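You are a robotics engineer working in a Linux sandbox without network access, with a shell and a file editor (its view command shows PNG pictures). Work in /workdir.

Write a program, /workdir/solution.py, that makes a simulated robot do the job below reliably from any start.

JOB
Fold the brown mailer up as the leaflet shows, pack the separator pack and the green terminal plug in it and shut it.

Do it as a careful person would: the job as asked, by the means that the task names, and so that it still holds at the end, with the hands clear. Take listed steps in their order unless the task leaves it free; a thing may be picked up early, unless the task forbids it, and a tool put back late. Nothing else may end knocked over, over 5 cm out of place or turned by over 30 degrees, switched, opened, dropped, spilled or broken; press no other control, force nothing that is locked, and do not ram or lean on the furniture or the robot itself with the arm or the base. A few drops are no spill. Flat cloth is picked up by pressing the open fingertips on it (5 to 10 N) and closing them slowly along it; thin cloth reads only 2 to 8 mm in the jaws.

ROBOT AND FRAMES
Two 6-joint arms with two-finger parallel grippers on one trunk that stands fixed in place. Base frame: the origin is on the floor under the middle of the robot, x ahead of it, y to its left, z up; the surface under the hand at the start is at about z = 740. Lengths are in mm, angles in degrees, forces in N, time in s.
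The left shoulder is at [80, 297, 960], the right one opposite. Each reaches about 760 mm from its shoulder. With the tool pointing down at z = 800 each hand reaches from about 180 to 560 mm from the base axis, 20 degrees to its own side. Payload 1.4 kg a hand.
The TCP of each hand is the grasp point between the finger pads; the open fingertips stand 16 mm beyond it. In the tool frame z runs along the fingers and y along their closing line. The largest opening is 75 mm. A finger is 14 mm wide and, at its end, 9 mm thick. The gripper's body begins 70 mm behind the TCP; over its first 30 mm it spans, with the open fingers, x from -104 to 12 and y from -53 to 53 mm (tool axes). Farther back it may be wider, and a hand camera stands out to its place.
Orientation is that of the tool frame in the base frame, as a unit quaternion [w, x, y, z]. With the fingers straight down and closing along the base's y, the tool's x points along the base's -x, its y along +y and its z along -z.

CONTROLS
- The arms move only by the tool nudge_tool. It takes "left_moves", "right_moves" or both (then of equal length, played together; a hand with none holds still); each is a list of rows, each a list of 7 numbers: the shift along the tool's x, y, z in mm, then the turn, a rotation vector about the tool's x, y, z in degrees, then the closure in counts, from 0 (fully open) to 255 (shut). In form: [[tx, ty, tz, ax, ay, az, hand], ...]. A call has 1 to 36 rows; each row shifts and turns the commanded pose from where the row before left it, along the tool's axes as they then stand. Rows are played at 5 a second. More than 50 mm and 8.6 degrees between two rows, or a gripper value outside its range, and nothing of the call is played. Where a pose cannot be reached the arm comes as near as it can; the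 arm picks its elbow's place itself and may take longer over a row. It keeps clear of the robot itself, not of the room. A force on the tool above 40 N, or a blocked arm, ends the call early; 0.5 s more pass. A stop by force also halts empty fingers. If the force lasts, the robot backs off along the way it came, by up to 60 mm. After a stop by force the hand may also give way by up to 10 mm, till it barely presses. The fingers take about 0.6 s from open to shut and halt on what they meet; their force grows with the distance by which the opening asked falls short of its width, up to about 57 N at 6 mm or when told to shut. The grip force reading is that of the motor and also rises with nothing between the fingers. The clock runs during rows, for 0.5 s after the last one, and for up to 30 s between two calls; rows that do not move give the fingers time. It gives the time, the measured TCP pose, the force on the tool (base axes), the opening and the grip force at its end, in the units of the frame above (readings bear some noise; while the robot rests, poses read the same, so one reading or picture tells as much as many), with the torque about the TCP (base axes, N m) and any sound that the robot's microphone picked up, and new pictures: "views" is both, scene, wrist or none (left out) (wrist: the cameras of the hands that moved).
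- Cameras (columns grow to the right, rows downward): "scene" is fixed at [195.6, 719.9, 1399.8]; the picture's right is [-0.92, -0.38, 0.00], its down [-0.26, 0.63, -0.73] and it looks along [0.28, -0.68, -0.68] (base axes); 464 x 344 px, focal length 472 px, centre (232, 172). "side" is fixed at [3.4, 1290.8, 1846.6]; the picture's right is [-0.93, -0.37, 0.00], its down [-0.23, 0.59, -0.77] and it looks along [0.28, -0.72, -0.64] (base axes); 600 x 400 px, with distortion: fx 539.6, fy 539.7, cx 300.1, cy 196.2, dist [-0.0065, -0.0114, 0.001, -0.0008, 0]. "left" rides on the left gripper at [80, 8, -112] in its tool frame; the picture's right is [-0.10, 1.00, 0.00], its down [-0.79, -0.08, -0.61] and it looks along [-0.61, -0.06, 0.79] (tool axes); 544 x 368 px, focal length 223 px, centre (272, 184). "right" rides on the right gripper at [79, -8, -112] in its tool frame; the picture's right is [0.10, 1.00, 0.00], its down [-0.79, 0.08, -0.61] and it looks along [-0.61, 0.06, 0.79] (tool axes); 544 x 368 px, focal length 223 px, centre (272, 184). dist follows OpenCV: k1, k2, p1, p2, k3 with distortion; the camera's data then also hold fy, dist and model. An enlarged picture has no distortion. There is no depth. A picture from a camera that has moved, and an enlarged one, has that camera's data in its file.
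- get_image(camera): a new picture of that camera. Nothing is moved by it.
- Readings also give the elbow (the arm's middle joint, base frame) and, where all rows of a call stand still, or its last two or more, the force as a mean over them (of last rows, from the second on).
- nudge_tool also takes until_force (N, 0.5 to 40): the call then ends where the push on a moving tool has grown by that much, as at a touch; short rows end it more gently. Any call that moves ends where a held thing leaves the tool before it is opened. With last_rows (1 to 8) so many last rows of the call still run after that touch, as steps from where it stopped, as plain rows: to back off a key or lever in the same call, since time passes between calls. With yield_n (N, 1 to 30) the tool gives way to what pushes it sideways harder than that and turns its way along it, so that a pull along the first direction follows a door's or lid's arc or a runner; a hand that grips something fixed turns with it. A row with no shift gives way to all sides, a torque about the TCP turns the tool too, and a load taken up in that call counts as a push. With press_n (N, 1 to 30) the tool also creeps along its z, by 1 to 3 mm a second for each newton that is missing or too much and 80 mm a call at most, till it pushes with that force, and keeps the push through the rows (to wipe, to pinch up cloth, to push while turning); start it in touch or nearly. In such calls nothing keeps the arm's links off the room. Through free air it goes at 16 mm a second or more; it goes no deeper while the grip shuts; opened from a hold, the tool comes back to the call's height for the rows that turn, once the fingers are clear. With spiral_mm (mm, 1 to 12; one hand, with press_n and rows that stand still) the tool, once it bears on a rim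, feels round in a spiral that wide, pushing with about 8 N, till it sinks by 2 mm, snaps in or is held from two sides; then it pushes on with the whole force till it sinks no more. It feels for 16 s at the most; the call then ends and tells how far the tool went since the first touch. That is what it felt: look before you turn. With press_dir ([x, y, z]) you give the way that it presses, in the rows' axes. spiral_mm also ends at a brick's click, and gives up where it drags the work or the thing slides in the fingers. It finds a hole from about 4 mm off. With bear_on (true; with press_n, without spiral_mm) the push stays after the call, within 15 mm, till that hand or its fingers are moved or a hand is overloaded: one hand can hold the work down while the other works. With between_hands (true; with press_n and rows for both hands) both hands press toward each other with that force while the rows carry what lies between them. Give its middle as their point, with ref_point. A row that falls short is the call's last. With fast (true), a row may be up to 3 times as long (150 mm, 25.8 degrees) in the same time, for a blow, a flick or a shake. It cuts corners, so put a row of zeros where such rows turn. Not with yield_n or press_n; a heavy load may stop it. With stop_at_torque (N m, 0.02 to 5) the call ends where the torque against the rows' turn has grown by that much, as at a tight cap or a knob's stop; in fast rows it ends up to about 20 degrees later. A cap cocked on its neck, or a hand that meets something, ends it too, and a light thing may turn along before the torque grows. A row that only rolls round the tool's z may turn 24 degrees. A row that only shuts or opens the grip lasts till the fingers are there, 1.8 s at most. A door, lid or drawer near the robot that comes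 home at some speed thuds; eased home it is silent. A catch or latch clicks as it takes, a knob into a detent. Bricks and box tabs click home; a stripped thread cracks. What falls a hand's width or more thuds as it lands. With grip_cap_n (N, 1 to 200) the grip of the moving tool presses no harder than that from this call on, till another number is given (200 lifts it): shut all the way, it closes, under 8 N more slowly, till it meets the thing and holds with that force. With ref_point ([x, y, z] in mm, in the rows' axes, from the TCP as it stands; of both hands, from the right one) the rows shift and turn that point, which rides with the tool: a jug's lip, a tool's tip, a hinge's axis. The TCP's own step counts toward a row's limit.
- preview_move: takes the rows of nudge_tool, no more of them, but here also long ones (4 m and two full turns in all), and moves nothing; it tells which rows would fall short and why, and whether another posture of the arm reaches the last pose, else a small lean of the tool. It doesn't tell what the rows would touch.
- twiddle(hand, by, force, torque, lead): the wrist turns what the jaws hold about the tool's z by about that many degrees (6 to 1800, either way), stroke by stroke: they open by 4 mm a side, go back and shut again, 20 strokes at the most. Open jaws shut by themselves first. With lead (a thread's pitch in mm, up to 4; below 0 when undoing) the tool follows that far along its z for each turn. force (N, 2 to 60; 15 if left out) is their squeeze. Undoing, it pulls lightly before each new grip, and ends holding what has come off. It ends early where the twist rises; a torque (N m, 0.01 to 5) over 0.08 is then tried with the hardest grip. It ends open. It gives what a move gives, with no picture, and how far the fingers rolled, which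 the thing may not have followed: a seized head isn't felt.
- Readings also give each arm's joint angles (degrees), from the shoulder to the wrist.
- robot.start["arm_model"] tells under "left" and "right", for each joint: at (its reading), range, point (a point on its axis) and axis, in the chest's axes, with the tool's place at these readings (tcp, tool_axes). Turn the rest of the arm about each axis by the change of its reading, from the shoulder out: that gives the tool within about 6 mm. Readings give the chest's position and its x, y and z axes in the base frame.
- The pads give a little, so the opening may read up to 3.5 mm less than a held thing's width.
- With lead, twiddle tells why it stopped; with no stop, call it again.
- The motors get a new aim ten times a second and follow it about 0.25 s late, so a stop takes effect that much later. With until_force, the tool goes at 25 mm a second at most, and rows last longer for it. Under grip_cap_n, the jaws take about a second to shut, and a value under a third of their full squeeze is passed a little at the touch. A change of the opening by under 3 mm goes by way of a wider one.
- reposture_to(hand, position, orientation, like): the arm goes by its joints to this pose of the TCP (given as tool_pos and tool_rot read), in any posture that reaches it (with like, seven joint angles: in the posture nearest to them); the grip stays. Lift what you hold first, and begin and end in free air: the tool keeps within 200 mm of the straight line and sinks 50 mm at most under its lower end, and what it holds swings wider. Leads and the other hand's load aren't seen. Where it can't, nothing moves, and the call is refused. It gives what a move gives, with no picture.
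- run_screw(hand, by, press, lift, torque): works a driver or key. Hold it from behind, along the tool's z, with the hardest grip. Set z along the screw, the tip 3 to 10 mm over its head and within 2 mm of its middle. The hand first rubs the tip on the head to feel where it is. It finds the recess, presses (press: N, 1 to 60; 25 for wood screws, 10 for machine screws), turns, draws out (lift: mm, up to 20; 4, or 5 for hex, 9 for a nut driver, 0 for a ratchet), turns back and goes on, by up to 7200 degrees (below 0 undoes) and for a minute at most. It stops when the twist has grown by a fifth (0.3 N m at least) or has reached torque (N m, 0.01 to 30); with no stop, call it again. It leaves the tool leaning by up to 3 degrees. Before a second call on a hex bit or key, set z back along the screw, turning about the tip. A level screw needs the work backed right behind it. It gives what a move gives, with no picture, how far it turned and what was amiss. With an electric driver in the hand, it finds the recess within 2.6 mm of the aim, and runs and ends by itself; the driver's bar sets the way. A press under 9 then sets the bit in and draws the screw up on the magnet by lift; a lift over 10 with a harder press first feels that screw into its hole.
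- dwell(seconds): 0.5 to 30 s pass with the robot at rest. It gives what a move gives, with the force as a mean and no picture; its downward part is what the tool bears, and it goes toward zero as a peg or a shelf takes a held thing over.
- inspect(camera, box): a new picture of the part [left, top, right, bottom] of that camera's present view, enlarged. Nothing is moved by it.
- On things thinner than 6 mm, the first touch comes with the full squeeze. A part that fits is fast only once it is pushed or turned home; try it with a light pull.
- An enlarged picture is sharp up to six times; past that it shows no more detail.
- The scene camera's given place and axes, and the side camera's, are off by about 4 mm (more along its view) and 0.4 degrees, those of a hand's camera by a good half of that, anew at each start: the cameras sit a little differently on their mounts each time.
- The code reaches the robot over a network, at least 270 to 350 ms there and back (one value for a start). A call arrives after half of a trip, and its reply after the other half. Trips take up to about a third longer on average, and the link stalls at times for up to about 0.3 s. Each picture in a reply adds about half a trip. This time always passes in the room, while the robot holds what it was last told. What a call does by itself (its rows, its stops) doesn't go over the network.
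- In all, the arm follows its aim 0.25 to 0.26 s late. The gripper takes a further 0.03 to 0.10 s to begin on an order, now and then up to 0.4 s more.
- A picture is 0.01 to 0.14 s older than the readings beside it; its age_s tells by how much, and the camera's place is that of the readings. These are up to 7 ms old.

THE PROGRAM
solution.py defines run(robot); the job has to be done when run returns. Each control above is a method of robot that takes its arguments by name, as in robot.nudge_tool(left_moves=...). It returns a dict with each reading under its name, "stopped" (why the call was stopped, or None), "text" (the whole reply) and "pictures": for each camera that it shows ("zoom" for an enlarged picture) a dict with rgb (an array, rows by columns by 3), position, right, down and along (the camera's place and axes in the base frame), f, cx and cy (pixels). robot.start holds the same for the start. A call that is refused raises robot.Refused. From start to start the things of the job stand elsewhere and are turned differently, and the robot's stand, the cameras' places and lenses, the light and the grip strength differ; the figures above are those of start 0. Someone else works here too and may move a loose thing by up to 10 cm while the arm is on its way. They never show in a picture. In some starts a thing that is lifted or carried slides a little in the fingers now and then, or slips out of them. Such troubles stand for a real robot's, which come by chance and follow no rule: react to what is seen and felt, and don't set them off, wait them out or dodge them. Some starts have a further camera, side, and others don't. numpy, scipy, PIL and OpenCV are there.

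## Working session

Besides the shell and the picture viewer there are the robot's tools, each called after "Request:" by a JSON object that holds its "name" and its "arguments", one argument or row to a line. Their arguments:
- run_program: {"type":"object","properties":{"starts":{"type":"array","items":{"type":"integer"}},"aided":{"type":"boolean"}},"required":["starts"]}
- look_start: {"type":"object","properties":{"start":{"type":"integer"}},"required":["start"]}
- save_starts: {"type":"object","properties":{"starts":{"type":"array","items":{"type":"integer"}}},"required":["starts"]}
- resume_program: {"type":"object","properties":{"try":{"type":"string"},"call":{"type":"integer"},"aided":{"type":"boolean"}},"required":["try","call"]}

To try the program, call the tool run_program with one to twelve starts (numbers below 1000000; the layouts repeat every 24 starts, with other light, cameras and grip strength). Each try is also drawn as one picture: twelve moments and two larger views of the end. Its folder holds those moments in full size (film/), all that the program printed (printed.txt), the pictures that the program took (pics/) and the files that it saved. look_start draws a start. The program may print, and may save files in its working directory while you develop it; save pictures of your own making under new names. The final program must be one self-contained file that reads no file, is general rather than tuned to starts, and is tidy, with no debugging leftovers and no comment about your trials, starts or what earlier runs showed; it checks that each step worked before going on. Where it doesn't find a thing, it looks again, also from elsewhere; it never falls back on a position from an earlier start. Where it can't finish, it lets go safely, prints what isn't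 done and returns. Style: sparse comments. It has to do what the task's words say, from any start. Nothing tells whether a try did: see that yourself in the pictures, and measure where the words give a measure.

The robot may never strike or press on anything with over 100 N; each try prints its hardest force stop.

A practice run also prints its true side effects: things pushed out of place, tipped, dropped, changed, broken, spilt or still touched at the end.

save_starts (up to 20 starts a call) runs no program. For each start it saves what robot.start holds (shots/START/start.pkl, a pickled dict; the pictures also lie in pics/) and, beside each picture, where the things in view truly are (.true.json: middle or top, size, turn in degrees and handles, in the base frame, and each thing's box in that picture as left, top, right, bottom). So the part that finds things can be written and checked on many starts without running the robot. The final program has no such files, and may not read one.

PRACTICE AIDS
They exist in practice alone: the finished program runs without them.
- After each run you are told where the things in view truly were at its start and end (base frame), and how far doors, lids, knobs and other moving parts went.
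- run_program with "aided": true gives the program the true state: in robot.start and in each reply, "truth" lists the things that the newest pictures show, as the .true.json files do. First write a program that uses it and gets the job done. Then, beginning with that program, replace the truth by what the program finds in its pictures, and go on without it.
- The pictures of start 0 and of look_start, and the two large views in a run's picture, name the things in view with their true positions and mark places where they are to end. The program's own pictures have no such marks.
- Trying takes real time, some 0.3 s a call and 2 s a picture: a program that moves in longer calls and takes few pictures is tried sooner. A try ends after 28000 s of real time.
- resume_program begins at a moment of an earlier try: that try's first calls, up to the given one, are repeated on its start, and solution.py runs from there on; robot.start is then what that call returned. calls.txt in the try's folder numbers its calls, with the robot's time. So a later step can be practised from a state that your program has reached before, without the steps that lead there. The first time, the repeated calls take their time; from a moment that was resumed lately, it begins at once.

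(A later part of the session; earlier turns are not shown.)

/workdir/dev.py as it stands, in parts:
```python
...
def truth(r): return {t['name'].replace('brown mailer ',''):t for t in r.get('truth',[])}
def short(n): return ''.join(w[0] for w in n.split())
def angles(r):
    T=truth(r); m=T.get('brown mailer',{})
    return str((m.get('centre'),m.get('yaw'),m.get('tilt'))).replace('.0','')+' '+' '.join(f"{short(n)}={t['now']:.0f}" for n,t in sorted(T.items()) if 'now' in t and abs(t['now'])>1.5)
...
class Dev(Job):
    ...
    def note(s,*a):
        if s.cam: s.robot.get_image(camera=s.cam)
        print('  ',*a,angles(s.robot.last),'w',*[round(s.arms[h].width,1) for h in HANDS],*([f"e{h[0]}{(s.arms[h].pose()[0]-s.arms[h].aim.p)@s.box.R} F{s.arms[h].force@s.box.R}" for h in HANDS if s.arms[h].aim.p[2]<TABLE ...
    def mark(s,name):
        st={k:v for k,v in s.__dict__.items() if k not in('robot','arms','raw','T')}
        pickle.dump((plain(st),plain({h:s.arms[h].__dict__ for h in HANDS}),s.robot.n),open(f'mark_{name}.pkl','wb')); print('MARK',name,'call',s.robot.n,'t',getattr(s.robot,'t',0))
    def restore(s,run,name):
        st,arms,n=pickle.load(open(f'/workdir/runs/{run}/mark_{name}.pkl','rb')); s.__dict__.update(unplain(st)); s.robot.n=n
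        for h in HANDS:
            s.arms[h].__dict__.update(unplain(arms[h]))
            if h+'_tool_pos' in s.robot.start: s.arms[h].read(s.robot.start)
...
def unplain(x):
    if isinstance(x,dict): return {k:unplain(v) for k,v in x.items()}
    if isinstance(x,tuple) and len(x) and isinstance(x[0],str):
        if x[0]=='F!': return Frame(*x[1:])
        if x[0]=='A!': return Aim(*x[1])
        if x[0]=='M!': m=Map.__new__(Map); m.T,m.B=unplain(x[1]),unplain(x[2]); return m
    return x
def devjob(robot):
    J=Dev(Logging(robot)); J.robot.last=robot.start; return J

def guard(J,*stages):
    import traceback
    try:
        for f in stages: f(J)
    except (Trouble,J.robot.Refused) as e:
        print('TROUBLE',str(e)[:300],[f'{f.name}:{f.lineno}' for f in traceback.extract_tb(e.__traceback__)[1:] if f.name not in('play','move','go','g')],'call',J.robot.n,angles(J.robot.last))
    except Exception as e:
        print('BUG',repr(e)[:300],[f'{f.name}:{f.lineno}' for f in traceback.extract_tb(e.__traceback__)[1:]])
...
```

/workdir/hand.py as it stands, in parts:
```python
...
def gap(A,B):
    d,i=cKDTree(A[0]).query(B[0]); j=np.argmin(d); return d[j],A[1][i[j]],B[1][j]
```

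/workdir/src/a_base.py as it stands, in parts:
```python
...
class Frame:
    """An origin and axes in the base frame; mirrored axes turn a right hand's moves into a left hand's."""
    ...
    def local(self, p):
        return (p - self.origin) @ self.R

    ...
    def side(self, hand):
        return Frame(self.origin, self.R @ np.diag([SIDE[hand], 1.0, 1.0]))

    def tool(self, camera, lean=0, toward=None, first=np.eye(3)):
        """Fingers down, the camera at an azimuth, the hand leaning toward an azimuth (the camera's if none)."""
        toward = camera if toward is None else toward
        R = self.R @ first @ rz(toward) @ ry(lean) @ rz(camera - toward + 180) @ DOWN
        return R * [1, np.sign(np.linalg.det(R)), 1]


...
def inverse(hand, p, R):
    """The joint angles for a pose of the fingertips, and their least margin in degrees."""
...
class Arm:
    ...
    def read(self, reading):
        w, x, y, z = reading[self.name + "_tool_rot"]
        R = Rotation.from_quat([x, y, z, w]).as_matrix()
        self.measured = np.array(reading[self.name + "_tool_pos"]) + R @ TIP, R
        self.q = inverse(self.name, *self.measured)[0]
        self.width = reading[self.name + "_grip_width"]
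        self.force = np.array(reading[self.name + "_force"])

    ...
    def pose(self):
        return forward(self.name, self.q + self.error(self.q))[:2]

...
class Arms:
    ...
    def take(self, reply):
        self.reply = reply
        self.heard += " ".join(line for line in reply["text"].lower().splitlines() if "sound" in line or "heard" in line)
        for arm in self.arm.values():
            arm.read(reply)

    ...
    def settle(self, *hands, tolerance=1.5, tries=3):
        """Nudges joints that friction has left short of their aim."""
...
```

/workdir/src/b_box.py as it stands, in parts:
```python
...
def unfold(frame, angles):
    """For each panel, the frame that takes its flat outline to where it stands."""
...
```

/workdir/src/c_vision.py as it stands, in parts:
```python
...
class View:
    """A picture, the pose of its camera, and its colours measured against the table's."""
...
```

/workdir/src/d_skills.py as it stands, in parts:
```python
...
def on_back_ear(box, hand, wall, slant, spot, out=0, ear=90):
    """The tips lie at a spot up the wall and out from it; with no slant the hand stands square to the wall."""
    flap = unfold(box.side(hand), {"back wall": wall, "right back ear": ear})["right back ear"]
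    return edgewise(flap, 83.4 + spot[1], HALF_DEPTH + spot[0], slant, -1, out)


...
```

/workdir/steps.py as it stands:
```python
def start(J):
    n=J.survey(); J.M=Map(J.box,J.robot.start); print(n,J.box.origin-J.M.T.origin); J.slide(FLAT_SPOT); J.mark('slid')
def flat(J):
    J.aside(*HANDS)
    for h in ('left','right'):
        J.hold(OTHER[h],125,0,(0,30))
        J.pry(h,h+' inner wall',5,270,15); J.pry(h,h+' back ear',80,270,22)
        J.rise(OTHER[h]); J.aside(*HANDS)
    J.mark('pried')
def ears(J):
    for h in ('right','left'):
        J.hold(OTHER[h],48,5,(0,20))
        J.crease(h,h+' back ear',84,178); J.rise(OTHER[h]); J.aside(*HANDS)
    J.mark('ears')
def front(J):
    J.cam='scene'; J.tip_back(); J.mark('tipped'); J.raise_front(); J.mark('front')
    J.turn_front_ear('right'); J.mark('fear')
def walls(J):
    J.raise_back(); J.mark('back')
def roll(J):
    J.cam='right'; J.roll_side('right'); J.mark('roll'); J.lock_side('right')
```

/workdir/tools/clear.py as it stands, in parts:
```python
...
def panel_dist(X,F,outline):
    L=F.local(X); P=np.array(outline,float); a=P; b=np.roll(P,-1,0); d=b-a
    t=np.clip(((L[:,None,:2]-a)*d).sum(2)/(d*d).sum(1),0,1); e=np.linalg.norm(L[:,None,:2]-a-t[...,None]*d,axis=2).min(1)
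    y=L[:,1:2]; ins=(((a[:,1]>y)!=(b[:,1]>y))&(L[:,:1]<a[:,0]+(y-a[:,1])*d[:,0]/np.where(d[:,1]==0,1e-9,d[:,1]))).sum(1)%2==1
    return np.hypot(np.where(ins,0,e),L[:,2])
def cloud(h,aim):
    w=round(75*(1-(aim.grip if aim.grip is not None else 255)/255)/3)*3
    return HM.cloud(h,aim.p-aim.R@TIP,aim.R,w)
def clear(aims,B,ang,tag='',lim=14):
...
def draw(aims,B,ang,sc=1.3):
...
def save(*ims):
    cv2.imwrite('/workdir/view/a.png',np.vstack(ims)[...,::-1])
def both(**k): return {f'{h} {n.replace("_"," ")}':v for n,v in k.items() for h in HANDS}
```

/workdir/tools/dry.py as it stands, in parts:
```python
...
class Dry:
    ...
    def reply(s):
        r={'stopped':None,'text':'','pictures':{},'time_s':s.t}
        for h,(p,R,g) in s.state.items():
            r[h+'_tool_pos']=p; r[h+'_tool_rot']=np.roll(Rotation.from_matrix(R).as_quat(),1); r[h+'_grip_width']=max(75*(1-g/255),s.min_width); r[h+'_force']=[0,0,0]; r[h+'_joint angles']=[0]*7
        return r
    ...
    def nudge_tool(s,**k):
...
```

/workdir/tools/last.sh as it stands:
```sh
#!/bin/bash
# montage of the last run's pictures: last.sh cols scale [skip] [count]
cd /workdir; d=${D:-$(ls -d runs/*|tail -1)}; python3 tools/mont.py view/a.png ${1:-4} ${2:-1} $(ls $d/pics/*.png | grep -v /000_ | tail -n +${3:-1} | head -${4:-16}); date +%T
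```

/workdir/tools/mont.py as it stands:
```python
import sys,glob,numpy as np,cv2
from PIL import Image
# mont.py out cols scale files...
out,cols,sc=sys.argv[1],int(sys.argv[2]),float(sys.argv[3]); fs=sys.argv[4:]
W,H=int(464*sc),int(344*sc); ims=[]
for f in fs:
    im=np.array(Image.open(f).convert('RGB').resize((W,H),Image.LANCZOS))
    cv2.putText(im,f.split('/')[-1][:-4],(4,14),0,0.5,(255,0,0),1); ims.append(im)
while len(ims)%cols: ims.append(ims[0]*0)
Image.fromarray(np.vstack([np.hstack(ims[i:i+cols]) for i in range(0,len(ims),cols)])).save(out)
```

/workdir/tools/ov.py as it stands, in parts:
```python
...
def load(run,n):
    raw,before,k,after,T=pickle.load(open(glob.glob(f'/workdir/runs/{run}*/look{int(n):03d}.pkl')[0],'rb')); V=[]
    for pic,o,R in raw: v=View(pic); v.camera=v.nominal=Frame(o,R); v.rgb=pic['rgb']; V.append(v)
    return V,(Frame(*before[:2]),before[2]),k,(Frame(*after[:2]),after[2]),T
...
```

Request:
{"name": "resume_program", "arguments": {
  "try": "053_start22",
  "call": 492,
  "aided": true
}}

```text
start 22: the program ran to its end; ended at 719 s after 46 calls; force stops 0; side effects: spares box right side is still touched; spares box right inner is still touched; picture: runs/054_start22/film.png
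truly, at the start (base frame, mm): brown mailer middle [365.0, -53.0, 741.0], turned -98.0 degrees; separator pack middle [488.0, 231.0, 749.0], turned 111.0 degrees; brown mailer inside top [369.0, -54.0, 742.0], turned -98.0 degrees; green terminal plug middle [605.0, -225.0, 749.0], turned -74.0 degrees; brown mailer left front ear middle [298.0, 64.0, 741.0], turned to -0.0 degrees (shut 90.0, open 0.0); brown mailer left wall top middle [385.0, 94.0, 741.0], turned to 0.0 degrees (shut 90.0, open 0.0); brown mailer left outer wall middle [381.0, 62.0, 741.0], turned to -0.0 degrees (shut 90.0, open 0.0); brown mailer left inner wall middle [389.0, 125.0, 741.0], turned to 0.0 degrees (shut 90.0, open 0.0); brown mailer front wall middle [283.0, -42.0, 741.0], turned to 0.0 degrees (shut 90.0, open 0.0); brown mailer left back ear middle [461.0, 42.0, 741.0], turned to 0.0 degrees (shut 90.0, open 0.0); brown mailer back wall middle [448.0, -64.0, 741.0], turned to -0.0 degrees (shut 90.0, open 0.0); brown mailer left lid wing middle [544.0, 23.0, 741.0], turned to 0.0 degrees (shut 90.0, open 0.0); brown mailer right front ear middle [269.0, -148.0, 741.0], turned to -0.0 degrees (shut 90.0, open 0.0); brown mailer right outer wall middle [349.0, -168.0, 741.0], turned to -0.0 degrees (shut 90.0, open 0.0); brown mailer lid middle [529.0, -76.0, 741.0], turned to -0.0 degrees (shut 90.0, open 0.0); brown mailer right inner wall middle [340.0, -231.0, 741.0], turned to 0.0 degrees (shut 90.0, open 0.0)
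truly, at the end (base frame, mm): brown mailer middle [442.0, 18.0, 742.0], turned -90.0 degrees; separator pack middle [524.0, 277.0, 749.0], turned 140.0 degrees; brown mailer inside top [446.0, 18.0, 743.0], turned -90.0 degrees; green terminal plug middle [605.0, -226.0, 749.0], turned -73.0 degrees; brown mailer right outer wall middle [442.0, -68.0, 771.0], turned to 90.4 degrees (shut 90.0, open 0.0); brown mailer right inner wall middle [442.0, -64.0, 774.0], turned to 126.6 degrees (shut 90.0, open 0.0); brown mailer right front ear middle [411.0, -66.0, 770.0], turned to 89.9 degrees (shut 90.0, open 0.0); brown mailer right wall top middle [442.0, -66.0, 802.0], turned to 52.9 degrees (shut 90.0, open 0.0); brown mailer right back ear middle [472.0, -66.0, 769.0], turned to 89.9 degrees (shut 90.0, open 0.0); brown mailer front wall middle [388.0, 18.0, 772.0], turned to 87.7 degrees (shut 90.0, open 0.0); brown mailer back wall middle [495.0, 17.0, 772.0], turned to 90.9 degrees (shut 90.0, open 0.0); brown mailer right lid wing middle [495.0, -84.0, 854.0], turned to -1.2 degrees (shut 90.0, open 0.0); brown mailer lid middle [495.0, 16.0, 855.0], turned to -1.2 degrees (shut 90.0, open 0.0); brown mailer left inner wall middle [443.0, 195.0, 758.0], turned to 23.1 degrees (shut 90.0, open 0.0); brown mailer left back ear middle [472.0, 103.0, 771.0], turned to 85.2 degrees (shut 90.0, open 0.0); brown mailer left front ear middle [388.0, 125.0, 772.0], turned to -0.4 degrees (shut 90.0, open 0.0)
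truly, parts that move: brown mailer left front ear turns from 90 (shut) to 0 (open) degrees: -0 at the start, -11 to 1 on the way, -0.4 at the end; brown mailer left wall top turns from 90 (shut) to 0 (open) degrees: 0 at the start, 0 to 1 on the way, 0.6 at the end; brown mailer left outer wall turns from 90 (shut) to 0 (open) degrees: -0 at the start, -0 to 1.3 on the way, 1.2 at the end; brown mailer left inner wall turns from 90 (shut) to 0 (open) degrees: 0 at the start, 0 to 24.9 on the way, 23.1 at the end; brown mailer front wall turns from 90 (shut) to 0 (open) degrees: 0 at the start, 0 to 146.4 on the way, 87.7 at the end; brown mailer left back ear turns from 90 (shut) to 0 (open) degrees: 0 at the start, 0 to 157.5 on the way, 85.2 at the end; brown mailer back wall turns from 90 (shut) to 0 (open) degrees: -0 at the start, -0.6 to 92.1 on the way, 90.9 at the end; brown mailer left lid wing turns from 90 (shut) to 0 (open) degrees: 0 at the start, -0.3 to 1.1 on the way, -0.3 at the end
   clamped ([434, 11, 741], -89, 0) bw=92 fw=88 lbe=89 rbe=90 rfe=90 riw=127 row=90 rwt=53 w 0.9 5.8 el[-1.8 -4.5  1.1] F[ 0.8  1.1 14.5] er[ 1.5 -3.6  0.1] F[ 1.6 -2.2  5.1]
   left off ([434, 11, 741], -89, 0) bw=91 fw=88 lbe=85 liw=21 rbe=90 rfe=90 riw=126 row=90 rwt=54 w 23.8 5.8 er[ 1.4 -3.5  0.1] F[ 1.5 -3.1  6.3]
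MARK clamped call 502 t 686.1
   cap 20 ([434, 11, 741], -89, 0) bw=91 fw=88 lbe=85 liw=21 rbe=90 rfe=90 riw=125 row=90 rwt=54 w 23.8 5.8 er[ 1.4 -3.5  0.1] F[ 1.1 -2.7  5.6]
   -8 dR [-0.8  5.4  0.5] ([443, 23, 742], -91, 1) bw=91 fw=88 lbe=85 liw=23 rbe=90 rfe=90 riw=125 row=90 rwt=55 w 23.8 5.9 er[-14.4   0.8   1.6] F[ 4.1 -2.6  5.9]
   -16 dR [-0.8  8.7  0.3] ([448, 33, 743], -92, 2) bw=91 fw=88 lbe=85 liw=25 rbe=90 rfe=90 riw=125 row=90 rwt=55 w 23.8 8.3 er[-26.3   3.4   3.2] F[ 4.5 -2.3  6.6]
   -24 dR [-0.3 10.5 -0.1] ([451, 39, 743], -93, 1) bw=91 fw=88 lbe=85 liw=25 rbe=90 rfe=90 riw=124 row=90 rwt=56 w 23.8 13.1 er[-32.8   4.8   2. ] F[ 3.6 -2.3  8.4]
   -30 dR [ 0.1 11.2 -0.7] ([453, 41, 743], -94, 1) bw=91 fw=88 lbe=85 liw=25 rbe=90 rfe=90 riw=124 row=90 rwt=56 w 23.8 18.1 er[-34.7   6.5   0.8] F[ 5.  -3.3  8.1]
   0 ([442, 17, 742], -90, 0) bw=91 fw=88 lbe=85 liw=23 rbe=90 rfe=90 riw=125 row=90 rwt=55 w 23.8 5.6 er[-4.8  2.7 -3. ] F[-3.9  2.   4.4]
   cap 200 ([441, 17, 742], -90, 0) bw=91 fw=88 lbe=85 liw=23 rbe=90 rfe=90 riw=125 row=90 rwt=55 w 23.8 5.0 er[-4.6  2.5 -2.9] F[-4.6  4.   4.1]
   -8 dR [-0.2  5.5  0.1] ([443, 21, 744], -90, 2) bw=91 fw=88 lbe=85 liw=23 rbe=90 rfe=90 riw=125 row=90 rwt=55 w 23.8 5.0 er[-13.6   2.5   2.1] F[ 4.2 -3.4  4.8]
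   -16 dR [-0.1 11.2 -0.2] ([450, 39, 747], -91, 3) bw=91 fw=88 lbe=85 liw=23 rbe=90 rfe=90 riw=125 row=90 rwt=55 w 23.8 5.5 er[-33.3   7.    5.7] F[ 5.4 -2.6  8. ]
   -24 dR [-0.2 17.  -0.6] ([456, 57, 750], -92, 5) bw=91 fw=88 lbe=85 liw=25 rbe=90 rfe=90 riw=124 row=90 rwt=56 w 23.8 6.1 er[-54.1  10.6   8.8] F[ 6.1 -4.1 10.2]
   -30 dR [ 0.3 20.8 -0.9] ([461, 71, 752], -93, 5) bw=91 fw=88 lbe=85 liw=25 rbe=90 rfe=90 riw=123 row=90 rwt=56 w 23.8 6.3 er[-68.6  13.6  10.2] F[ 5.9 -3.7 11.2]
   0 ([442, 18, 742], -90, 1) bw=91 fw=88 lbe=85 liw=23 rbe=90 rfe=90 riw=127 row=90 rwt=53 w 23.8 5.4 er[-5.3  2.8 -3. ] F[-3.9  1.9  4. ]
```

```bash
cd /workdir; cat > tools/opt.py <<'E'
exec(open('/workdir/tools/clear.py').read())
def score(aims,B,ang,skip={},detail=False,soft={}):
    "least of: joint margin, bar, hand gap-10, panel clearance"
    Fs=unfold(B,ang); C={}; out={}
    for h,a in aims.items():
        m=inverse(h,a.p,a.R)[1]; out[h[0]+'m']=m
        if m<0: return (m-100,out) if detail else m-100
        X,L=cloud(h,a); X,L=X[::3],L[::3]; C[h]=X,L; low=X[:,2]<872
        if low.any(): out[h[0]+'bar']=X[low,0].min()-175
        nt=~np.char.startswith(L,'f0'); out[h[0]+'tab']=X[nt,2].min()-735
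        near=(np.linalg.norm(X-B.origin,axis=1)<300)&nt; Xn=X[near]
        for n,p in PANELS.items():
            if len(Xn) and Fs[n].R[2,2]<.97 and n not in skip.get(h,()): out[h[0]+short(n)]=panel_dist(Xn,Fs[n],p.outline).min()+soft.get(n,5)
    if len(C)==2: out['gap']=HM.gap(C['left'],C['right'])[0]-12
    s=min(out.values())
    return (s,{k:round(v) for k,v in out.items() if v<s+12}) if detail else s
def search(f,lo,hi,n=500,seed=0,x0=None):
    r=np.random.default_rng(seed); lo,hi=np.array(lo,float),np.array(hi,float)
    P=[(f(x),x) for x in ([np.array(x0,float)] if x0 is not None else [])+list(lo+(hi-lo)*r.random((n//2,len(lo))))]
    s,x=max(P,key=lambda a:a[0])
    for i in range(n//2):
        y=np.clip(x+(hi-lo)*r.normal(size=len(lo))*(.12 if i<n//4 else .04),lo,hi); t=f(y)
        if t>s: s,x=t,y
    return s,x
E
cat > /tmp/c.py <<'E'
exec(open('/workdir/tools/opt.py').read())
from multiprocessing import Pool
B=WORLD.sub(433,12,-90); ang={**both(back_ear=90),'front wall':88,'back wall':91,'right front ear':90,'left inner wall':22,'right outer wall':90,'right wall top':55,'right inner wall':125}
s=B.side('right'); sk={'right':['right '+n for n in('outer wall','inner wall','wall top','front ear','back ear')],'left':['right '+n for n in('outer wall','inner wall','wall top','front ear','back ear')]}
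def aims(x):
    vr,zr,lr,tr,vl,cam,lean,tow=x
    return {'right':Aim(s(83,vr,zr),s.tool(270,lr,first=ry(tr)),gap(9)),'left':Aim(s(82,vl,64),s.tool(cam,lean,tow),255)}
def job(seed):
    sc,x=search(lambda x:score(aims(x),B,ang,sk),[-30,22,10,0,0,60,15,110],[10,42,55,15,38,300,65,230],700,seed)
    return x.round(),score(aims(x),B,ang,sk,True)
print(os.cpu_count())
with Pool(4) as p:
    for r in p.map(job,range(4)): print(r)
E
time OMP_NUM_THREADS=1 OPENBLAS_NUM_THREADS=1 python3 /tmp/c.py
```

```text
2
(array([ -8.,  25.,  54.,   7.,  27., 292.,  49., 170.]), (np.float64(5.131727885045883), {'rfw': 6, 'lbw': 11, 'll': 5, 'ltf': 5}))
(array([-16.,  30.,  53.,   1.,  35., 227.,  60., 167.]), (np.float64(5.189091322577717), {'rfw': 6, 'lbw': 15, 'll': 5, 'ltf': 5, 'lrlw': 13}))
(array([-14.,  41.,  48.,   2.,  36., 257.,  52., 176.]), (np.float64(5.1465501332859), {'rfw': 9, 'll': 5, 'ltf': 5, 'lrlw': 14}))
(array([ -5.,  32.,  53.,   4.,  35., 300.,  65., 168.]), (np.float64(5.12177560097612), {'rfw': 6, 'ltab': 8, 'lbw': 5, 'll': 5, 'ltf': 6, 'lllw': 9}))
real	4m16.033s
user	7m57.445s
sys	0m1.425s
```

```bash
cd /workdir; cat > /tmp/c.py <<'E'
exec(open('/workdir/tools/clear.py').read())
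B=WORLD.sub(433,12,-90); ang={**both(back_ear=90),'front wall':88,'back wall':91,'right front ear':90,'left inner wall':22,'right outer wall':90,'right wall top':55,'right inner wall':125}
L=on_back_ear(B,'left',92,48,(22,24))._replace(grip=255)
s=B.side('right')
for v,lean,z in ((15,45,28),(33,54,30),(33,54,20),(33,54,8),(33,58,22)):
    a=Aim(s(83,v,z), s.tool(270,lean),gap(9))
    clear({'left':L,'right':a},B,ang,(v,lean,z),lim=9)
a=Aim(s(83,33,21), s.tool(270,54),gap(9))
im=draw({'left':L,'right':a},B,ang)
z=cv2.imread('runs/053_start22/pics/533_right.png')[...,::-1]; z=cv2.resize(z[130:,90:360],None,fx=2.05,fy=2.05)[:440]; z=(255*(z/255.)**.5).astype(np.uint8)
save(np.hstack([im[:,520:],np.pad(z,((0,440-len(z)),(0,0),(0,0)))]))
E
python3 /tmp/c.py
```

```text
(15, 45, 28) l m53 q[34, 34, 122, -14, 113, 26] l:7body lbe:0f0+ llw:7body | r m54 q[38, 33, 121, -13, 116, 29] rfe:4f1- rbe:4f0- row:2f1- rwt:2f1- riw:3f0+ | gap 47 j5 j5
(33, 54, 30) l m53 q[34, 34, 122, -14, 113, 26] l:7body lbe:0f0+ llw:7body | r m50 q[39, 36, 125, -28, 120, 25] rfe:5f1- rbe:4f1- row:2f2- rwt:2f1- riw:3f0+ | gap 54 j5 j5
(33, 54, 20) l m53 q[34, 34, 122, -14, 113, 26] l:7body lbe:0f0+ llw:7body | r m50 q[39, 38, 125, -30, 120, 25] fw:7body rfe:3body rbe:4f0- row:0body rwt:0body riw:1body | gap 57 j5 j5
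(33, 54, 8) l m53 q[34, 34, 122, -14, 113, 26] l:7body lbe:0f0+ llw:7body | r m50 q[39, 40, 125, -32, 120, 25] table:5cam b:2f0+ fw:1body rfe:0body rbe:4f1- row:0body rwt:1body riw:1body | gap 60 body body
(33, 58, 22) l m53 q[34, 34, 122, -14, 113, 26] l:7body lbe:0f0+ llw:7body | r m47 q[40, 38, 128, -37, 123, 24] table:7cam fw:3body rfe:0body rbe:4f1- row:0body rwt:1body riw:1body | gap 60 body body
```

View /workdir/view/a.png

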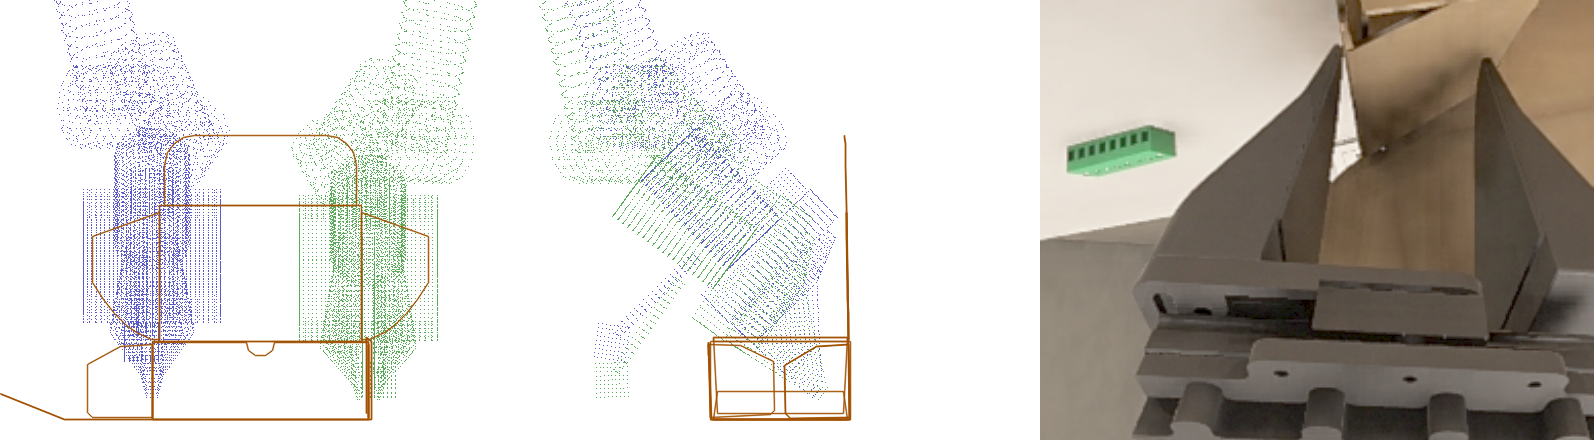

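```bash
cd /workdir; cat > solution.py <<'E'
exec(open('/workdir/dev.py').read())
def lock(J,hand='right'):
    arms, side = J.arms, J.box.side(hand)
    def at(z,v=32,lean=52,w=8,press=0): 
        R=side.tool(270,lean); return Aim(side(83,v,z), R, gap(w), -press*UP, R@[10,0,-80])
    arms.go(hand, at(30,0,38,16), at(38,16,45,16), at(38,w=16), step=6, turn=3, wait=2, slippery=True); J.note('slid')
    arms.settle(hand)
    arms.go(hand, at(38), wait=4, slippery=True); J.note('narrow')
    for z,f in ((32,0),(26,0),(22,4),(20,10),(18,18),(16,26)):
        arms.go(hand, at(z,press=f), step=4, wait=2, slippery=True); J.note(z,f)
    arms.go(hand, at(25), at(30,w=30), wait=3, slippery=True); J.note('open')
def run(robot):
    J=devjob(robot); J.restore('053_start22','roll'); J.cam='right'
    guard(J,lock)
E
```

```text
(no output)
```

Request:
{"name": "resume_program", "arguments": {
  "try": "053_start22",
  "call": 492,
  "aided": true
}}

```text
start 22: the program ran to its end; ended at 706 s after 32 calls; force stops 0; side effects: spares box left back ear is still touched; spares box right inner is still touched; picture: runs/055_start22/film.png
truly, at the start (base frame, mm): brown mailer middle [365.0, -53.0, 741.0], turned -98.0 degrees; separator pack middle [488.0, 231.0, 749.0], turned 111.0 degrees; brown mailer inside top [369.0, -54.0, 742.0], turned -98.0 degrees; green terminal plug middle [605.0, -225.0, 749.0], turned -74.0 degrees; brown mailer left front ear middle [298.0, 64.0, 741.0], turned to -0.0 degrees (shut 90.0, open 0.0); brown mailer left wall top middle [385.0, 94.0, 741.0], turned to 0.0 degrees (shut 90.0, open 0.0); brown mailer left outer wall middle [381.0, 62.0, 741.0], turned to -0.0 degrees (shut 90.0, open 0.0);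 brown mailer left inner wall middle [389.0, 125.0, 741.0], turned to 0.0 degrees (shut 90.0, open 0.0); brown mailer front wall middle [283.0, -42.0, 741.0], turned to 0.0 degrees (shut 90.0, open 0.0); brown mailer left back ear middle [461.0, 42.0, 741.0], turned to 0.0 degrees (shut 90.0, open 0.0); brown mailer back wall middle [448.0, -64.0, 741.0], turned to -0.0 degrees (shut 90.0, open 0.0); brown mailer left lid wing middle [544.0, 23.0, 741.0], turned to 0.0 degrees (shut 90.0, open 0.0); brown mailer right front ear middle [269.0, -148.0, 741.0], turned to -0.0 degrees (shut 90.0, open 0.0); brown mailer right outer wall middle [349.0, -168.0, 741.0], turned to -0.0 degrees (shut 90.0, open 0.0); brown mailer lid middle [529.0, -76.0, 741.0], turned to -0.0 degrees (shut 90.0, open 0.0); brown mailer right inner wall middle [340.0, -231.0, 741.0], turned to 0.0 degrees (shut 90.0, open 0.0)
truly, at the end (base frame, mm): brown mailer middle [442.0, 14.0, 741.0], turned -87.0 degrees; separator pack middle [493.0, 233.0, 749.0], turned 115.0 degrees; green terminal plug middle [605.0, -226.0, 749.0], turned -73.0 degrees; brown mailer right outer wall middle [446.0, -71.0, 771.0], turned to 90.1 degrees (shut 90.0, open 0.0); brown mailer right inner wall middle [445.0, -61.0, 776.0], turned to 121.7 degrees (shut 90.0, open 0.0); brown mailer left back ear middle [467.0, 100.0, 769.0], turned to 87.7 degrees (shut 90.0, open 0.0); brown mailer right wall top middle [446.0, -69.0, 803.0], turned to 44.6 degrees (shut 90.0, open 0.0); brown mailer right front ear middle [414.0, -70.0, 771.0], turned to 90.0 degrees (shut 90.0, open 0.0); brown mailer left outer wall middle [436.0, 130.0, 741.0], turned to 0.9 degrees (shut 90.0, open 0.0); brown mailer left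 wall top middle [434.0, 163.0, 742.0], turned to 0.6 degrees (shut 90.0, open 0.0); brown mailer left front ear middle [380.0, 118.0, 769.0], turned to -1.1 degrees (shut 90.0, open 0.0); brown mailer left lid wing middle [488.0, 117.0, 855.0], turned to -0.2 degrees (shut 90.0, open 0.0); brown mailer right lid wing middle [499.0, -83.0, 855.0], turned to -1.3 degrees (shut 90.0, open 0.0); brown mailer back wall middle [494.0, 17.0, 771.0], turned to 91.5 degrees (shut 90.0, open 0.0); brown mailer left inner wall middle [433.0, 192.0, 754.0], turned to 21.4 degrees (shut 90.0, open 0.0); brown mailer front wall middle [386.0, 12.0, 771.0], turned to 86.1 degrees (shut 90.0, open 0.0)
truly, parts that move: brown mailer left front ear turns from 90 (shut) to 0 (open) degrees: -0 at the start, -1.1 to -0 on the way, -1.1 at the end; brown mailer left wall top turns from 90 (shut) to 0 (open) degrees: 0 at the start, 0 to 0.6 on the way, 0.6 at the end; brown mailer left outer wall turns from 90 (shut) to 0 (open) degrees: -0 at the start, -0 to 1.2 on the way, 0.9 at the end; brown mailer left inner wall turns from 90 (shut) to 0 (open) degrees: 0 at the start, 0 to 21.4 on the way, 21.4 at the end; brown mailer front wall turns from 90 (shut) to 0 (open) degrees: 0 at the start, 0 to 87.6 on the way, 86.1 at the end; brown mailer left back ear turns from 90 (shut) to 0 (open) degrees: 0 at the start, 0 to 88.5 on the way, 87.7 at the end; brown mailer back wall turns from 90 (shut) to 0 (open) degrees: -0 at the start, -0 to 91.5 on the way, 91.5 at the end; brown mailer left lid wing turns from 90 (shut) to 0 (open) degrees: 0 at the start, -0.3 to 0 on the way, -0.2 at the end
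   slid ([441, 11, 741], -85, 0) bw=92 fw=88 lbe=85 liw=21 l=-2 riw=133 rlw=-2 row=90 rwt=35 w 0.9 16.0 el[-4.  -3.9  1.1] F[-0.3  1.2 14.7] er[  0.  -14.5  -9.6] F[ 0.7 -2.5  3.7]
   narrow ([442, 12, 741], -85, 0) bw=92 fw=88 lbe=86 liw=21 rfe=90 riw=127 row=90 rwt=53 w 0.9 8.2 el[-5.2 -3.1  1. ] F[-1.   0.8 13. ] er[ 2.2 -5.3 -7.3] F[ 3.9 -4.5  2.6]
   32 0 ([442, 12, 741], -85, 0) bw=92 fw=88 lbe=86 liw=21 rfe=90 riw=125 row=90 rwt=54 w 0.9 8.1 el[-4.7 -2.6  0.9] F[-1.3  0.7 14.4] er[ 2.1 -5.4 -2.3] F[ 2.6 -4.5  6.4]
   26 0 ([442, 12, 741], -85, 0) bw=92 fw=88 lbe=86 liw=21 rfe=90 riw=125 row=90 rwt=54 w 0.9 8.2 el[-5.  -2.4  0.8] F[-2.2  0.8 14.7] er[ 1.9 -4.3  2.9] F[ 3.6 -5.4 11.8]
   22 4 ([442, 12, 741], -85, 0) bw=92 fw=88 lbe=86 liw=21 rfe=90 riw=125 row=90 rwt=55 w 0.9 8.2 el[-5.1 -2.3  0.8] F[-1.9  0.4 15.4] er[ 0.9 -4.3  5.4] F[ 3.4 -5.2 12.8]
   20 10 ([443, 15, 741], -86, 0) bw=92 fw=87 lbe=87 liw=21 rfe=90 riw=125 row=90 rwt=54 w 0.9 8.8 el[-6.4 -0.5  0.9] F[-1.4  2.6 13.6] er[-2.8 -6.5 -3.4] F[-2.7  2.5  5.3]
   18 18 ([443, 15, 741], -87, 0) bw=92 fw=87 lbe=87 liw=21 rfe=90 riw=126 row=90 rwt=53 w 0.9 8.8 el[-6.3 -0.8  0.8] F[-2.4  1.9 13.1] er[-2.8 -8.6 -6. ] F[-1.7  0.3 12.1]
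   16 26 ([443, 15, 741], -87, 0) bw=92 fw=87 lbe=87 liw=21 rfe=90 riw=126 row=90 rwt=53 w 0.9 8.6 el[-6.2 -0.7  0.7] F[-1.4  2.1 12.3] er[ -2.  -12.  -10.5] F[ 0.1  0.8 19.3]
   open ([442, 14, 741], -87, 0) bw=92 fw=86 lbe=88 liw=21 rfe=90 riw=122 row=90 rwt=45 w 0.9 29.8 el[-5.4 -0.8  0.8] F[-1.5  1.6 12.8] er[ 0.8 -1.1  1.9] F[ 0.5 -0.9 -1.8]
```

```bash
cd /workdir; bash tools/last.sh 3 1 1 9
```

```text
13:19:27
```

View /workdir/view/a.png

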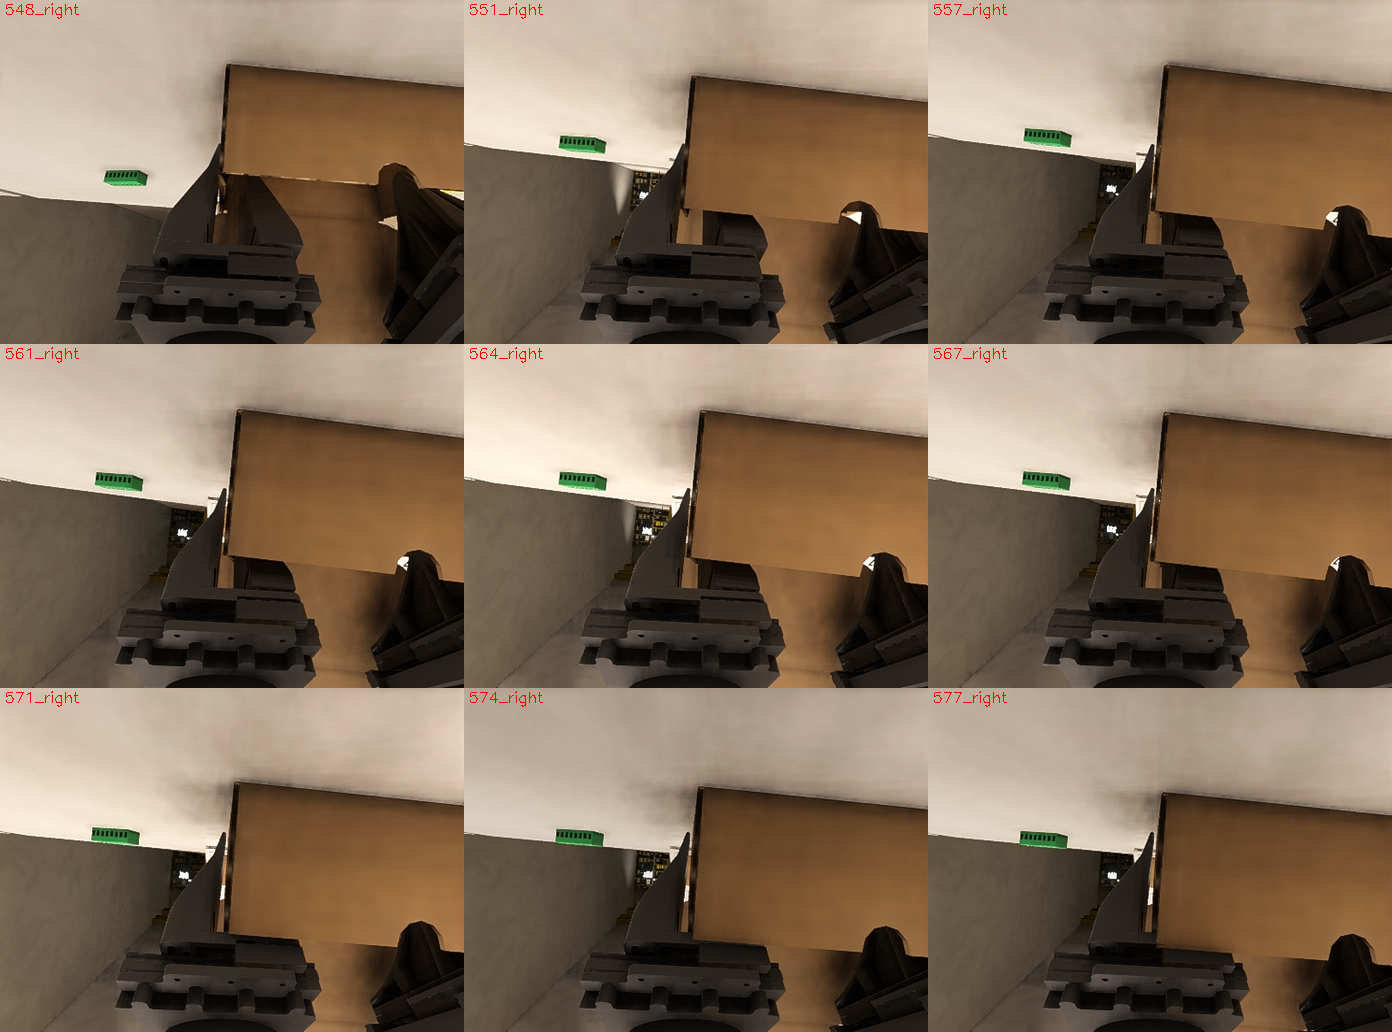

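```bash
cd /workdir; cat > /tmp/c.py <<'E'
exec(open('/workdir/tools/clear.py').read())
import json
st,arms,n=pickle.load(open('runs/053_start22/mark_roll.pkl','rb')); st=unplain(st); arm=unplain(arms['right']); M=st['M']
p0=pickle.load(open('shots/22/start.pkl','rb')); a=Arm('right',p0); v=View(p0['pictures']['right'],a); mount=v.mount
a.errors,a.camera_error=arm['errors'],arm['camera_error']
for n,(x,y,yaw) in ((561,(442,12,-85)),(567,(442,12,-85)),(571,(443,15,-86)),(574,(443,15,-87)),(577,(443,15,-87))):
    j=json.load(open(f'runs/055_start22/pics/{n}_right.json')); Rc=np.array([j[k] for k in('right','down','along')]).T
    R=Rc@mount.R.T; p=np.array(j['position'])-R@mount.origin; a.q=inverse('right',p,R)[0]; p,R=a.pose()
    B=M({'truth':[{'name':'brown mailer','centre':[x,y,741],'yaw':yaw}]}); T=Frame(p-R@TIP,R)
    print(n,'tip',B.local(p),'lean',np.degrees(np.arccos(-R[2,2])).round(1),'cam',B.local(p+R@mount.origin),'ridge end',T.local(B(81.7,-51.3,64.5)),'fw top',T.local(B(70,-55,61)))
E
python3 /tmp/c.py
```

```text
561 tip [86.8  9.3 29.1] lean 50.2 cam [  84.6 -139.7   50.6] ridge end [ 11.8   0.2 -53.3] fw top [ 17.1  11.8 -54.7]
567 tip [85.9 10.6 26.9] lean 51.0 cam [  83.6 -138.7   46.1] ridge end [  9.8  -0.6 -55.8] fw top [ 15.2  10.9 -57.2]
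571 tip [84.7  9.  15.7] lean 50.5 cam [  85.5 -140.2   36. ] ridge end [  0.7   0.1 -61.6] fw top [  6.1  11.6 -62.7]
574 tip [84.6  8.2 11.2] lean 50.2 cam [  88.5 -140.8   32.4] ridge end [ -2.7   1.4 -63.8] fw top [  2.5  13.  -64.6]
577 tip [85.1  4.8  4.8] lean 49.2 cam [  89.2 -143.8   28.4] ridge end [ -8.6   1.8 -65.5] fw top [ -3.3  13.4 -66.2]
```

```bash
cd /workdir; cat > solution.py <<'E'
exec(open('/workdir/dev.py').read())
def lock(J,hand='right'):
    arms, side = J.arms, J.box.side(hand)
    def at(z,v=36,lean=52,w=8,press=0): 
        R=side.tool(270,lean); return Aim(side(87.5-w/2,v,z), R, gap(w), -press*UP, R@[10,0,-75])
    def note(*a):
        r=J.robot.get_image(camera='right'); B=J.M(r); print('  ',*a,'tip',B.local(arms[hand].pose()[0]),'F',arms[hand].force@side.R,arms[hand].width,angles(r))
    arms.go(hand, at(26,-4,36,40), at(38,16,45,40), at(38,w=40), step=6, turn=3, wait=2, slippery=True); note('slid')
    J.box=J.M(J.robot.last); side=J.box.side(hand)
    arms.go(hand, at(36,w=40), wait=1); arms.settle(hand); note('settled')
    arms.go(hand, at(33,w=30), at(33,w=20),at(33,w=12),at(33,w=9), wait=4, slippery=True); note('narrow')
    for z,f in ((30,0),(28,6),(26,12),(26,18),(26,24),(26,30)):
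        arms.go(hand, at(z,w=9,press=f), step=4, wait=2, slippery=True); note(z,f)
    arms.go(hand, at(28), at(36,w=30), wait=3, slippery=True); note('open')
def run(robot):
    J=devjob(robot); J.restore('053_start22','roll'); J.cam='right'
    guard(J,lock)
E
```

```text
(no output)
```

Request:
{"name": "resume_program", "arguments": {
  "try": "053_start22",
  "call": 492,
  "aided": true
}}

```text
start 22: the program ran to its end; ended at 702 s after 30 calls; force stops 0; side effects: spares box is still touched; spares box left back ear is still touched; spares box right roll is still touched; spares box right inner is still touched; picture: runs/056_start22/film.png
truly, at the start (base frame, mm): brown mailer middle [365.0, -53.0, 741.0], turned -98.0 degrees; separator pack middle [488.0, 231.0, 749.0], turned 111.0 degrees; brown mailer inside top [369.0, -54.0, 742.0], turned -98.0 degrees; green terminal plug middle [605.0, -225.0, 749.0], turned -74.0 degrees; brown mailer left front ear middle [298.0, 64.0, 741.0], turned to -0.0 degrees (shut 90.0, open 0.0); brown mailer left wall top middle [385.0, 94.0, 741.0], turned to 0.0 degrees (shut 90.0, open 0.0); brown mailer left outer wall middle [381.0, 62.0, 741.0], turned to -0.0 degrees (shut 90.0, open 0.0); brown mailer left inner wall middle [389.0, 125.0, 741.0], turned to 0.0 degrees (shut 90.0, open 0.0); brown mailer front wall middle [283.0, -42.0, 741.0], turned to 0.0 degrees (shut 90.0, open 0.0); brown mailer left back ear middle [461.0, 42.0, 741.0], turned to 0.0 degrees (shut 90.0, open 0.0); brown mailer back wall middle [448.0, -64.0, 741.0], turned to -0.0 degrees (shut 90.0, open 0.0); brown mailer left lid wing middle [544.0, 23.0, 741.0], turned to 0.0 degrees (shut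 90.0, open 0.0); brown mailer right front ear middle [269.0, -148.0, 741.0], turned to -0.0 degrees (shut 90.0, open 0.0); brown mailer right outer wall middle [349.0, -168.0, 741.0], turned to -0.0 degrees (shut 90.0, open 0.0); brown mailer lid middle [529.0, -76.0, 741.0], turned to -0.0 degrees (shut 90.0, open 0.0); brown mailer right inner wall middle [340.0, -231.0, 741.0], turned to 0.0 degrees (shut 90.0, open 0.0)
truly, at the end (base frame, mm): brown mailer middle [436.0, 12.0, 741.0], turned -88.0 degrees; separator pack middle [491.0, 232.0, 749.0], turned 113.0 degrees; green terminal plug middle [605.0, -226.0, 749.0], turned -73.0 degrees; brown mailer left back ear middle [463.0, 97.0, 769.0], turned to 88.0 degrees (shut 90.0, open 0.0); brown mailer right outer wall middle [439.0, -74.0, 771.0], turned to 90.4 degrees (shut 90.0, open 0.0); brown mailer right inner wall middle [439.0, -69.0, 774.0], turned to 123.5 degrees (shut 90.0, open 0.0); brown mailer right front ear middle [408.0, -73.0, 770.0], turned to 89.9 degrees (shut 90.0, open 0.0); brown mailer left outer wall middle [432.0, 128.0, 741.0], turned to 0.8 degrees (shut 90.0, open 0.0); brown mailer left wall top middle [431.0, 160.0, 742.0], turned to 0.5 degrees (shut 90.0, open 0.0); brown mailer left front ear middle [378.0, 117.0, 769.0], turned to -1.1 degrees (shut 90.0, open 0.0); brown mailer left lid wing middle [485.0, 113.0, 855.0], turned to -0.2 degrees (shut 90.0, open 0.0); brown mailer back wall middle [489.0, 14.0, 771.0], turned to 91.4 degrees (shut 90.0, open 0.0); brown mailer left inner wall middle [430.0, 189.0, 753.0], turned to 21.3 degrees (shut 90.0, open 0.0); brown mailer right lid wing middle [492.0, -86.0, 855.0], turned to -1.3 degrees (shut 90.0, open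 0.0); brown mailer front wall middle [382.0, 10.0, 771.0], turned to 87.5 degrees (shut 90.0, open 0.0); brown mailer lid middle [488.0, 13.0, 853.0], turned to -1.4 degrees (shut 90.0, open 0.0)
truly, parts that move: brown mailer left front ear turns from 90 (shut) to 0 (open) degrees: -0 at the start, -1.1 to -0 on the way, -1.1 at the end; brown mailer left wall top turns from 90 (shut) to 0 (open) degrees: 0 at the start, 0 to 0.5 on the way, 0.5 at the end; brown mailer left outer wall turns from 90 (shut) to 0 (open) degrees: -0 at the start, -0 to 1.2 on the way, 0.8 at the end; brown mailer left inner wall turns from 90 (shut) to 0 (open) degrees: 0 at the start, 0 to 21.3 on the way, 21.3 at the end; brown mailer front wall turns from 90 (shut) to 0 (open) degrees: 0 at the start, 0 to 87.5 on the way, 87.5 at the end; brown mailer left back ear turns from 90 (shut) to 0 (open) degrees: 0 at the start, 0 to 88.5 on the way, 88 at the end; brown mailer back wall turns from 90 (shut) to 0 (open) degrees: -0 at the start, -0 to 91.6 on the way, 91.4 at the end; brown mailer left lid wing turns from 90 (shut) to 0 (open) degrees: 0 at the start, -0.3 to 0 on the way, -0.2 at the end
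   slid tip [70.5 26.6 35.2] F [-0.3 -0.5  2.1] 39.9 ([436, 10, 741], -88, 0) bw=92 fw=88 lbe=88 liw=21 l=-2 riw=121 rlw=-3 row=90 rwt=17
   settled tip [68.5 36.  35.7] F [ 3.  -2.9  0.5] 40.1 ([436, 10, 741], -88, 0) bw=92 fw=88 lbe=87 liw=21 l=-2 riw=120 rlw=-3 row=90 rwt=17
   narrow tip [83.3 37.5 34.4] F [-1.9  2.3 -1.9] 8.9 ([437, 12, 741], -88, 0) bw=92 fw=88 lbe=88 liw=21 rfe=90 riw=128 row=90 rwt=47
   30 0 tip [83.1 36.5 32.5] F [ 0.3 -1.4  3.2] 8.9 ([437, 12, 741], -88, 0) bw=92 fw=88 lbe=88 liw=21 rfe=90 riw=128 row=90 rwt=47
   28 6 tip [82.4 33.9 27.9] F [ 0.3 -0.   3.8] 9.0 ([437, 12, 741], -88, 0) bw=92 fw=88 lbe=88 liw=21 rfe=90 riw=128 row=90 rwt=48
   26 12 tip [84.1 23.   9.6] F [-2.7  1.8  4.4] 9.0 ([437, 12, 741], -88, 0) bw=92 fw=88 lbe=88 liw=21 rfe=90 riw=128 row=90 rwt=50
   26 18 tip [84.3 19.9  6.3] F [-2.3  1.   9.2] 8.9 ([437, 12, 741], -88, 0) bw=92 fw=88 lbe=88 liw=21 rfe=90 riw=126 row=90 rwt=52
   26 24 tip [84.1 18.5  3.5] F [-2.9  1.6 13.6] 8.9 ([436, 12, 741], -88, 0) bw=92 fw=88 lbe=88 liw=21 rfe=90 riw=125 row=90 rwt=53
TROUBLE stopped in row 4 (right hand): the arm was blocked; the commanded pose is now the measured one ['lock:13'] call 522 ([436, 12, 741], -88, 0) bw=91 fw=88 lbe=88 liw=21 rfe=90 riw=124 row=90 rwt=55
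```

```bash
cd /workdir; cat > solution.py <<'E'
exec(open('/workdir/dev.py').read())
def lock(J,hand='right'):
    arms, side = J.arms, J.box.side(hand)
    def at(z,v=38,lean=57,w=8,press=0): 
        R=side.tool(270,lean); return Aim(side(87.5-w/2,v,z), R, gap(w), -press*UP, R@[10,0,-88])
    def note(*a):
        r=J.robot.get_image(camera='right'); B=J.M(r); p,R=arms[hand].pose(); print('  ',*a,'tip',B.local(p),'palm',B.local(p+R@[10,0,-86]),'F',arms[hand].force@side.R,arms[hand].width,angles(r)[:30],[(short(n),t['now']) for n,t in truth(r).items() if n in('right wall top','right inner wall')])
    arms.go(hand, at(26,-4,36,40), at(38,16,45,40), at(38,w=40), step=6, turn=3, wait=2, slippery=True); note('slid')
    J.box=J.M(J.robot.last); side=J.box.side(hand)
    arms.go(hand, at(33,w=40), wait=1); arms.settle(hand); note('settled')
    arms.go(hand, at(30,w=30), at(28,w=20),at(26,w=12),at(25,w=9), wait=4, slippery=True); note('narrow'); J.mark('narrow')
    for z,f in ((21,0),(18,0),(17,5),(17,10),(17,15),(17,20)):
        arms.go(hand, at(z,w=9,press=f), step=4, wait=2, slippery=True); note(z,f)
    for f in (22,30):
        arms.take(J.robot.nudge_tool(right_moves=[[0,0,0,0,0,0,round(gap(9))]]*12,press_n=f,press_dir=list(map(float,-UP@arms[hand].measured[1])),bear_on=True)); note('press',f,arms.reply['stopped'])
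def run(robot):
    J=devjob(robot); J.restore('053_start22','roll'); J.cam='right'
    guard(J,lock)
E
```

```text
(no output)
```

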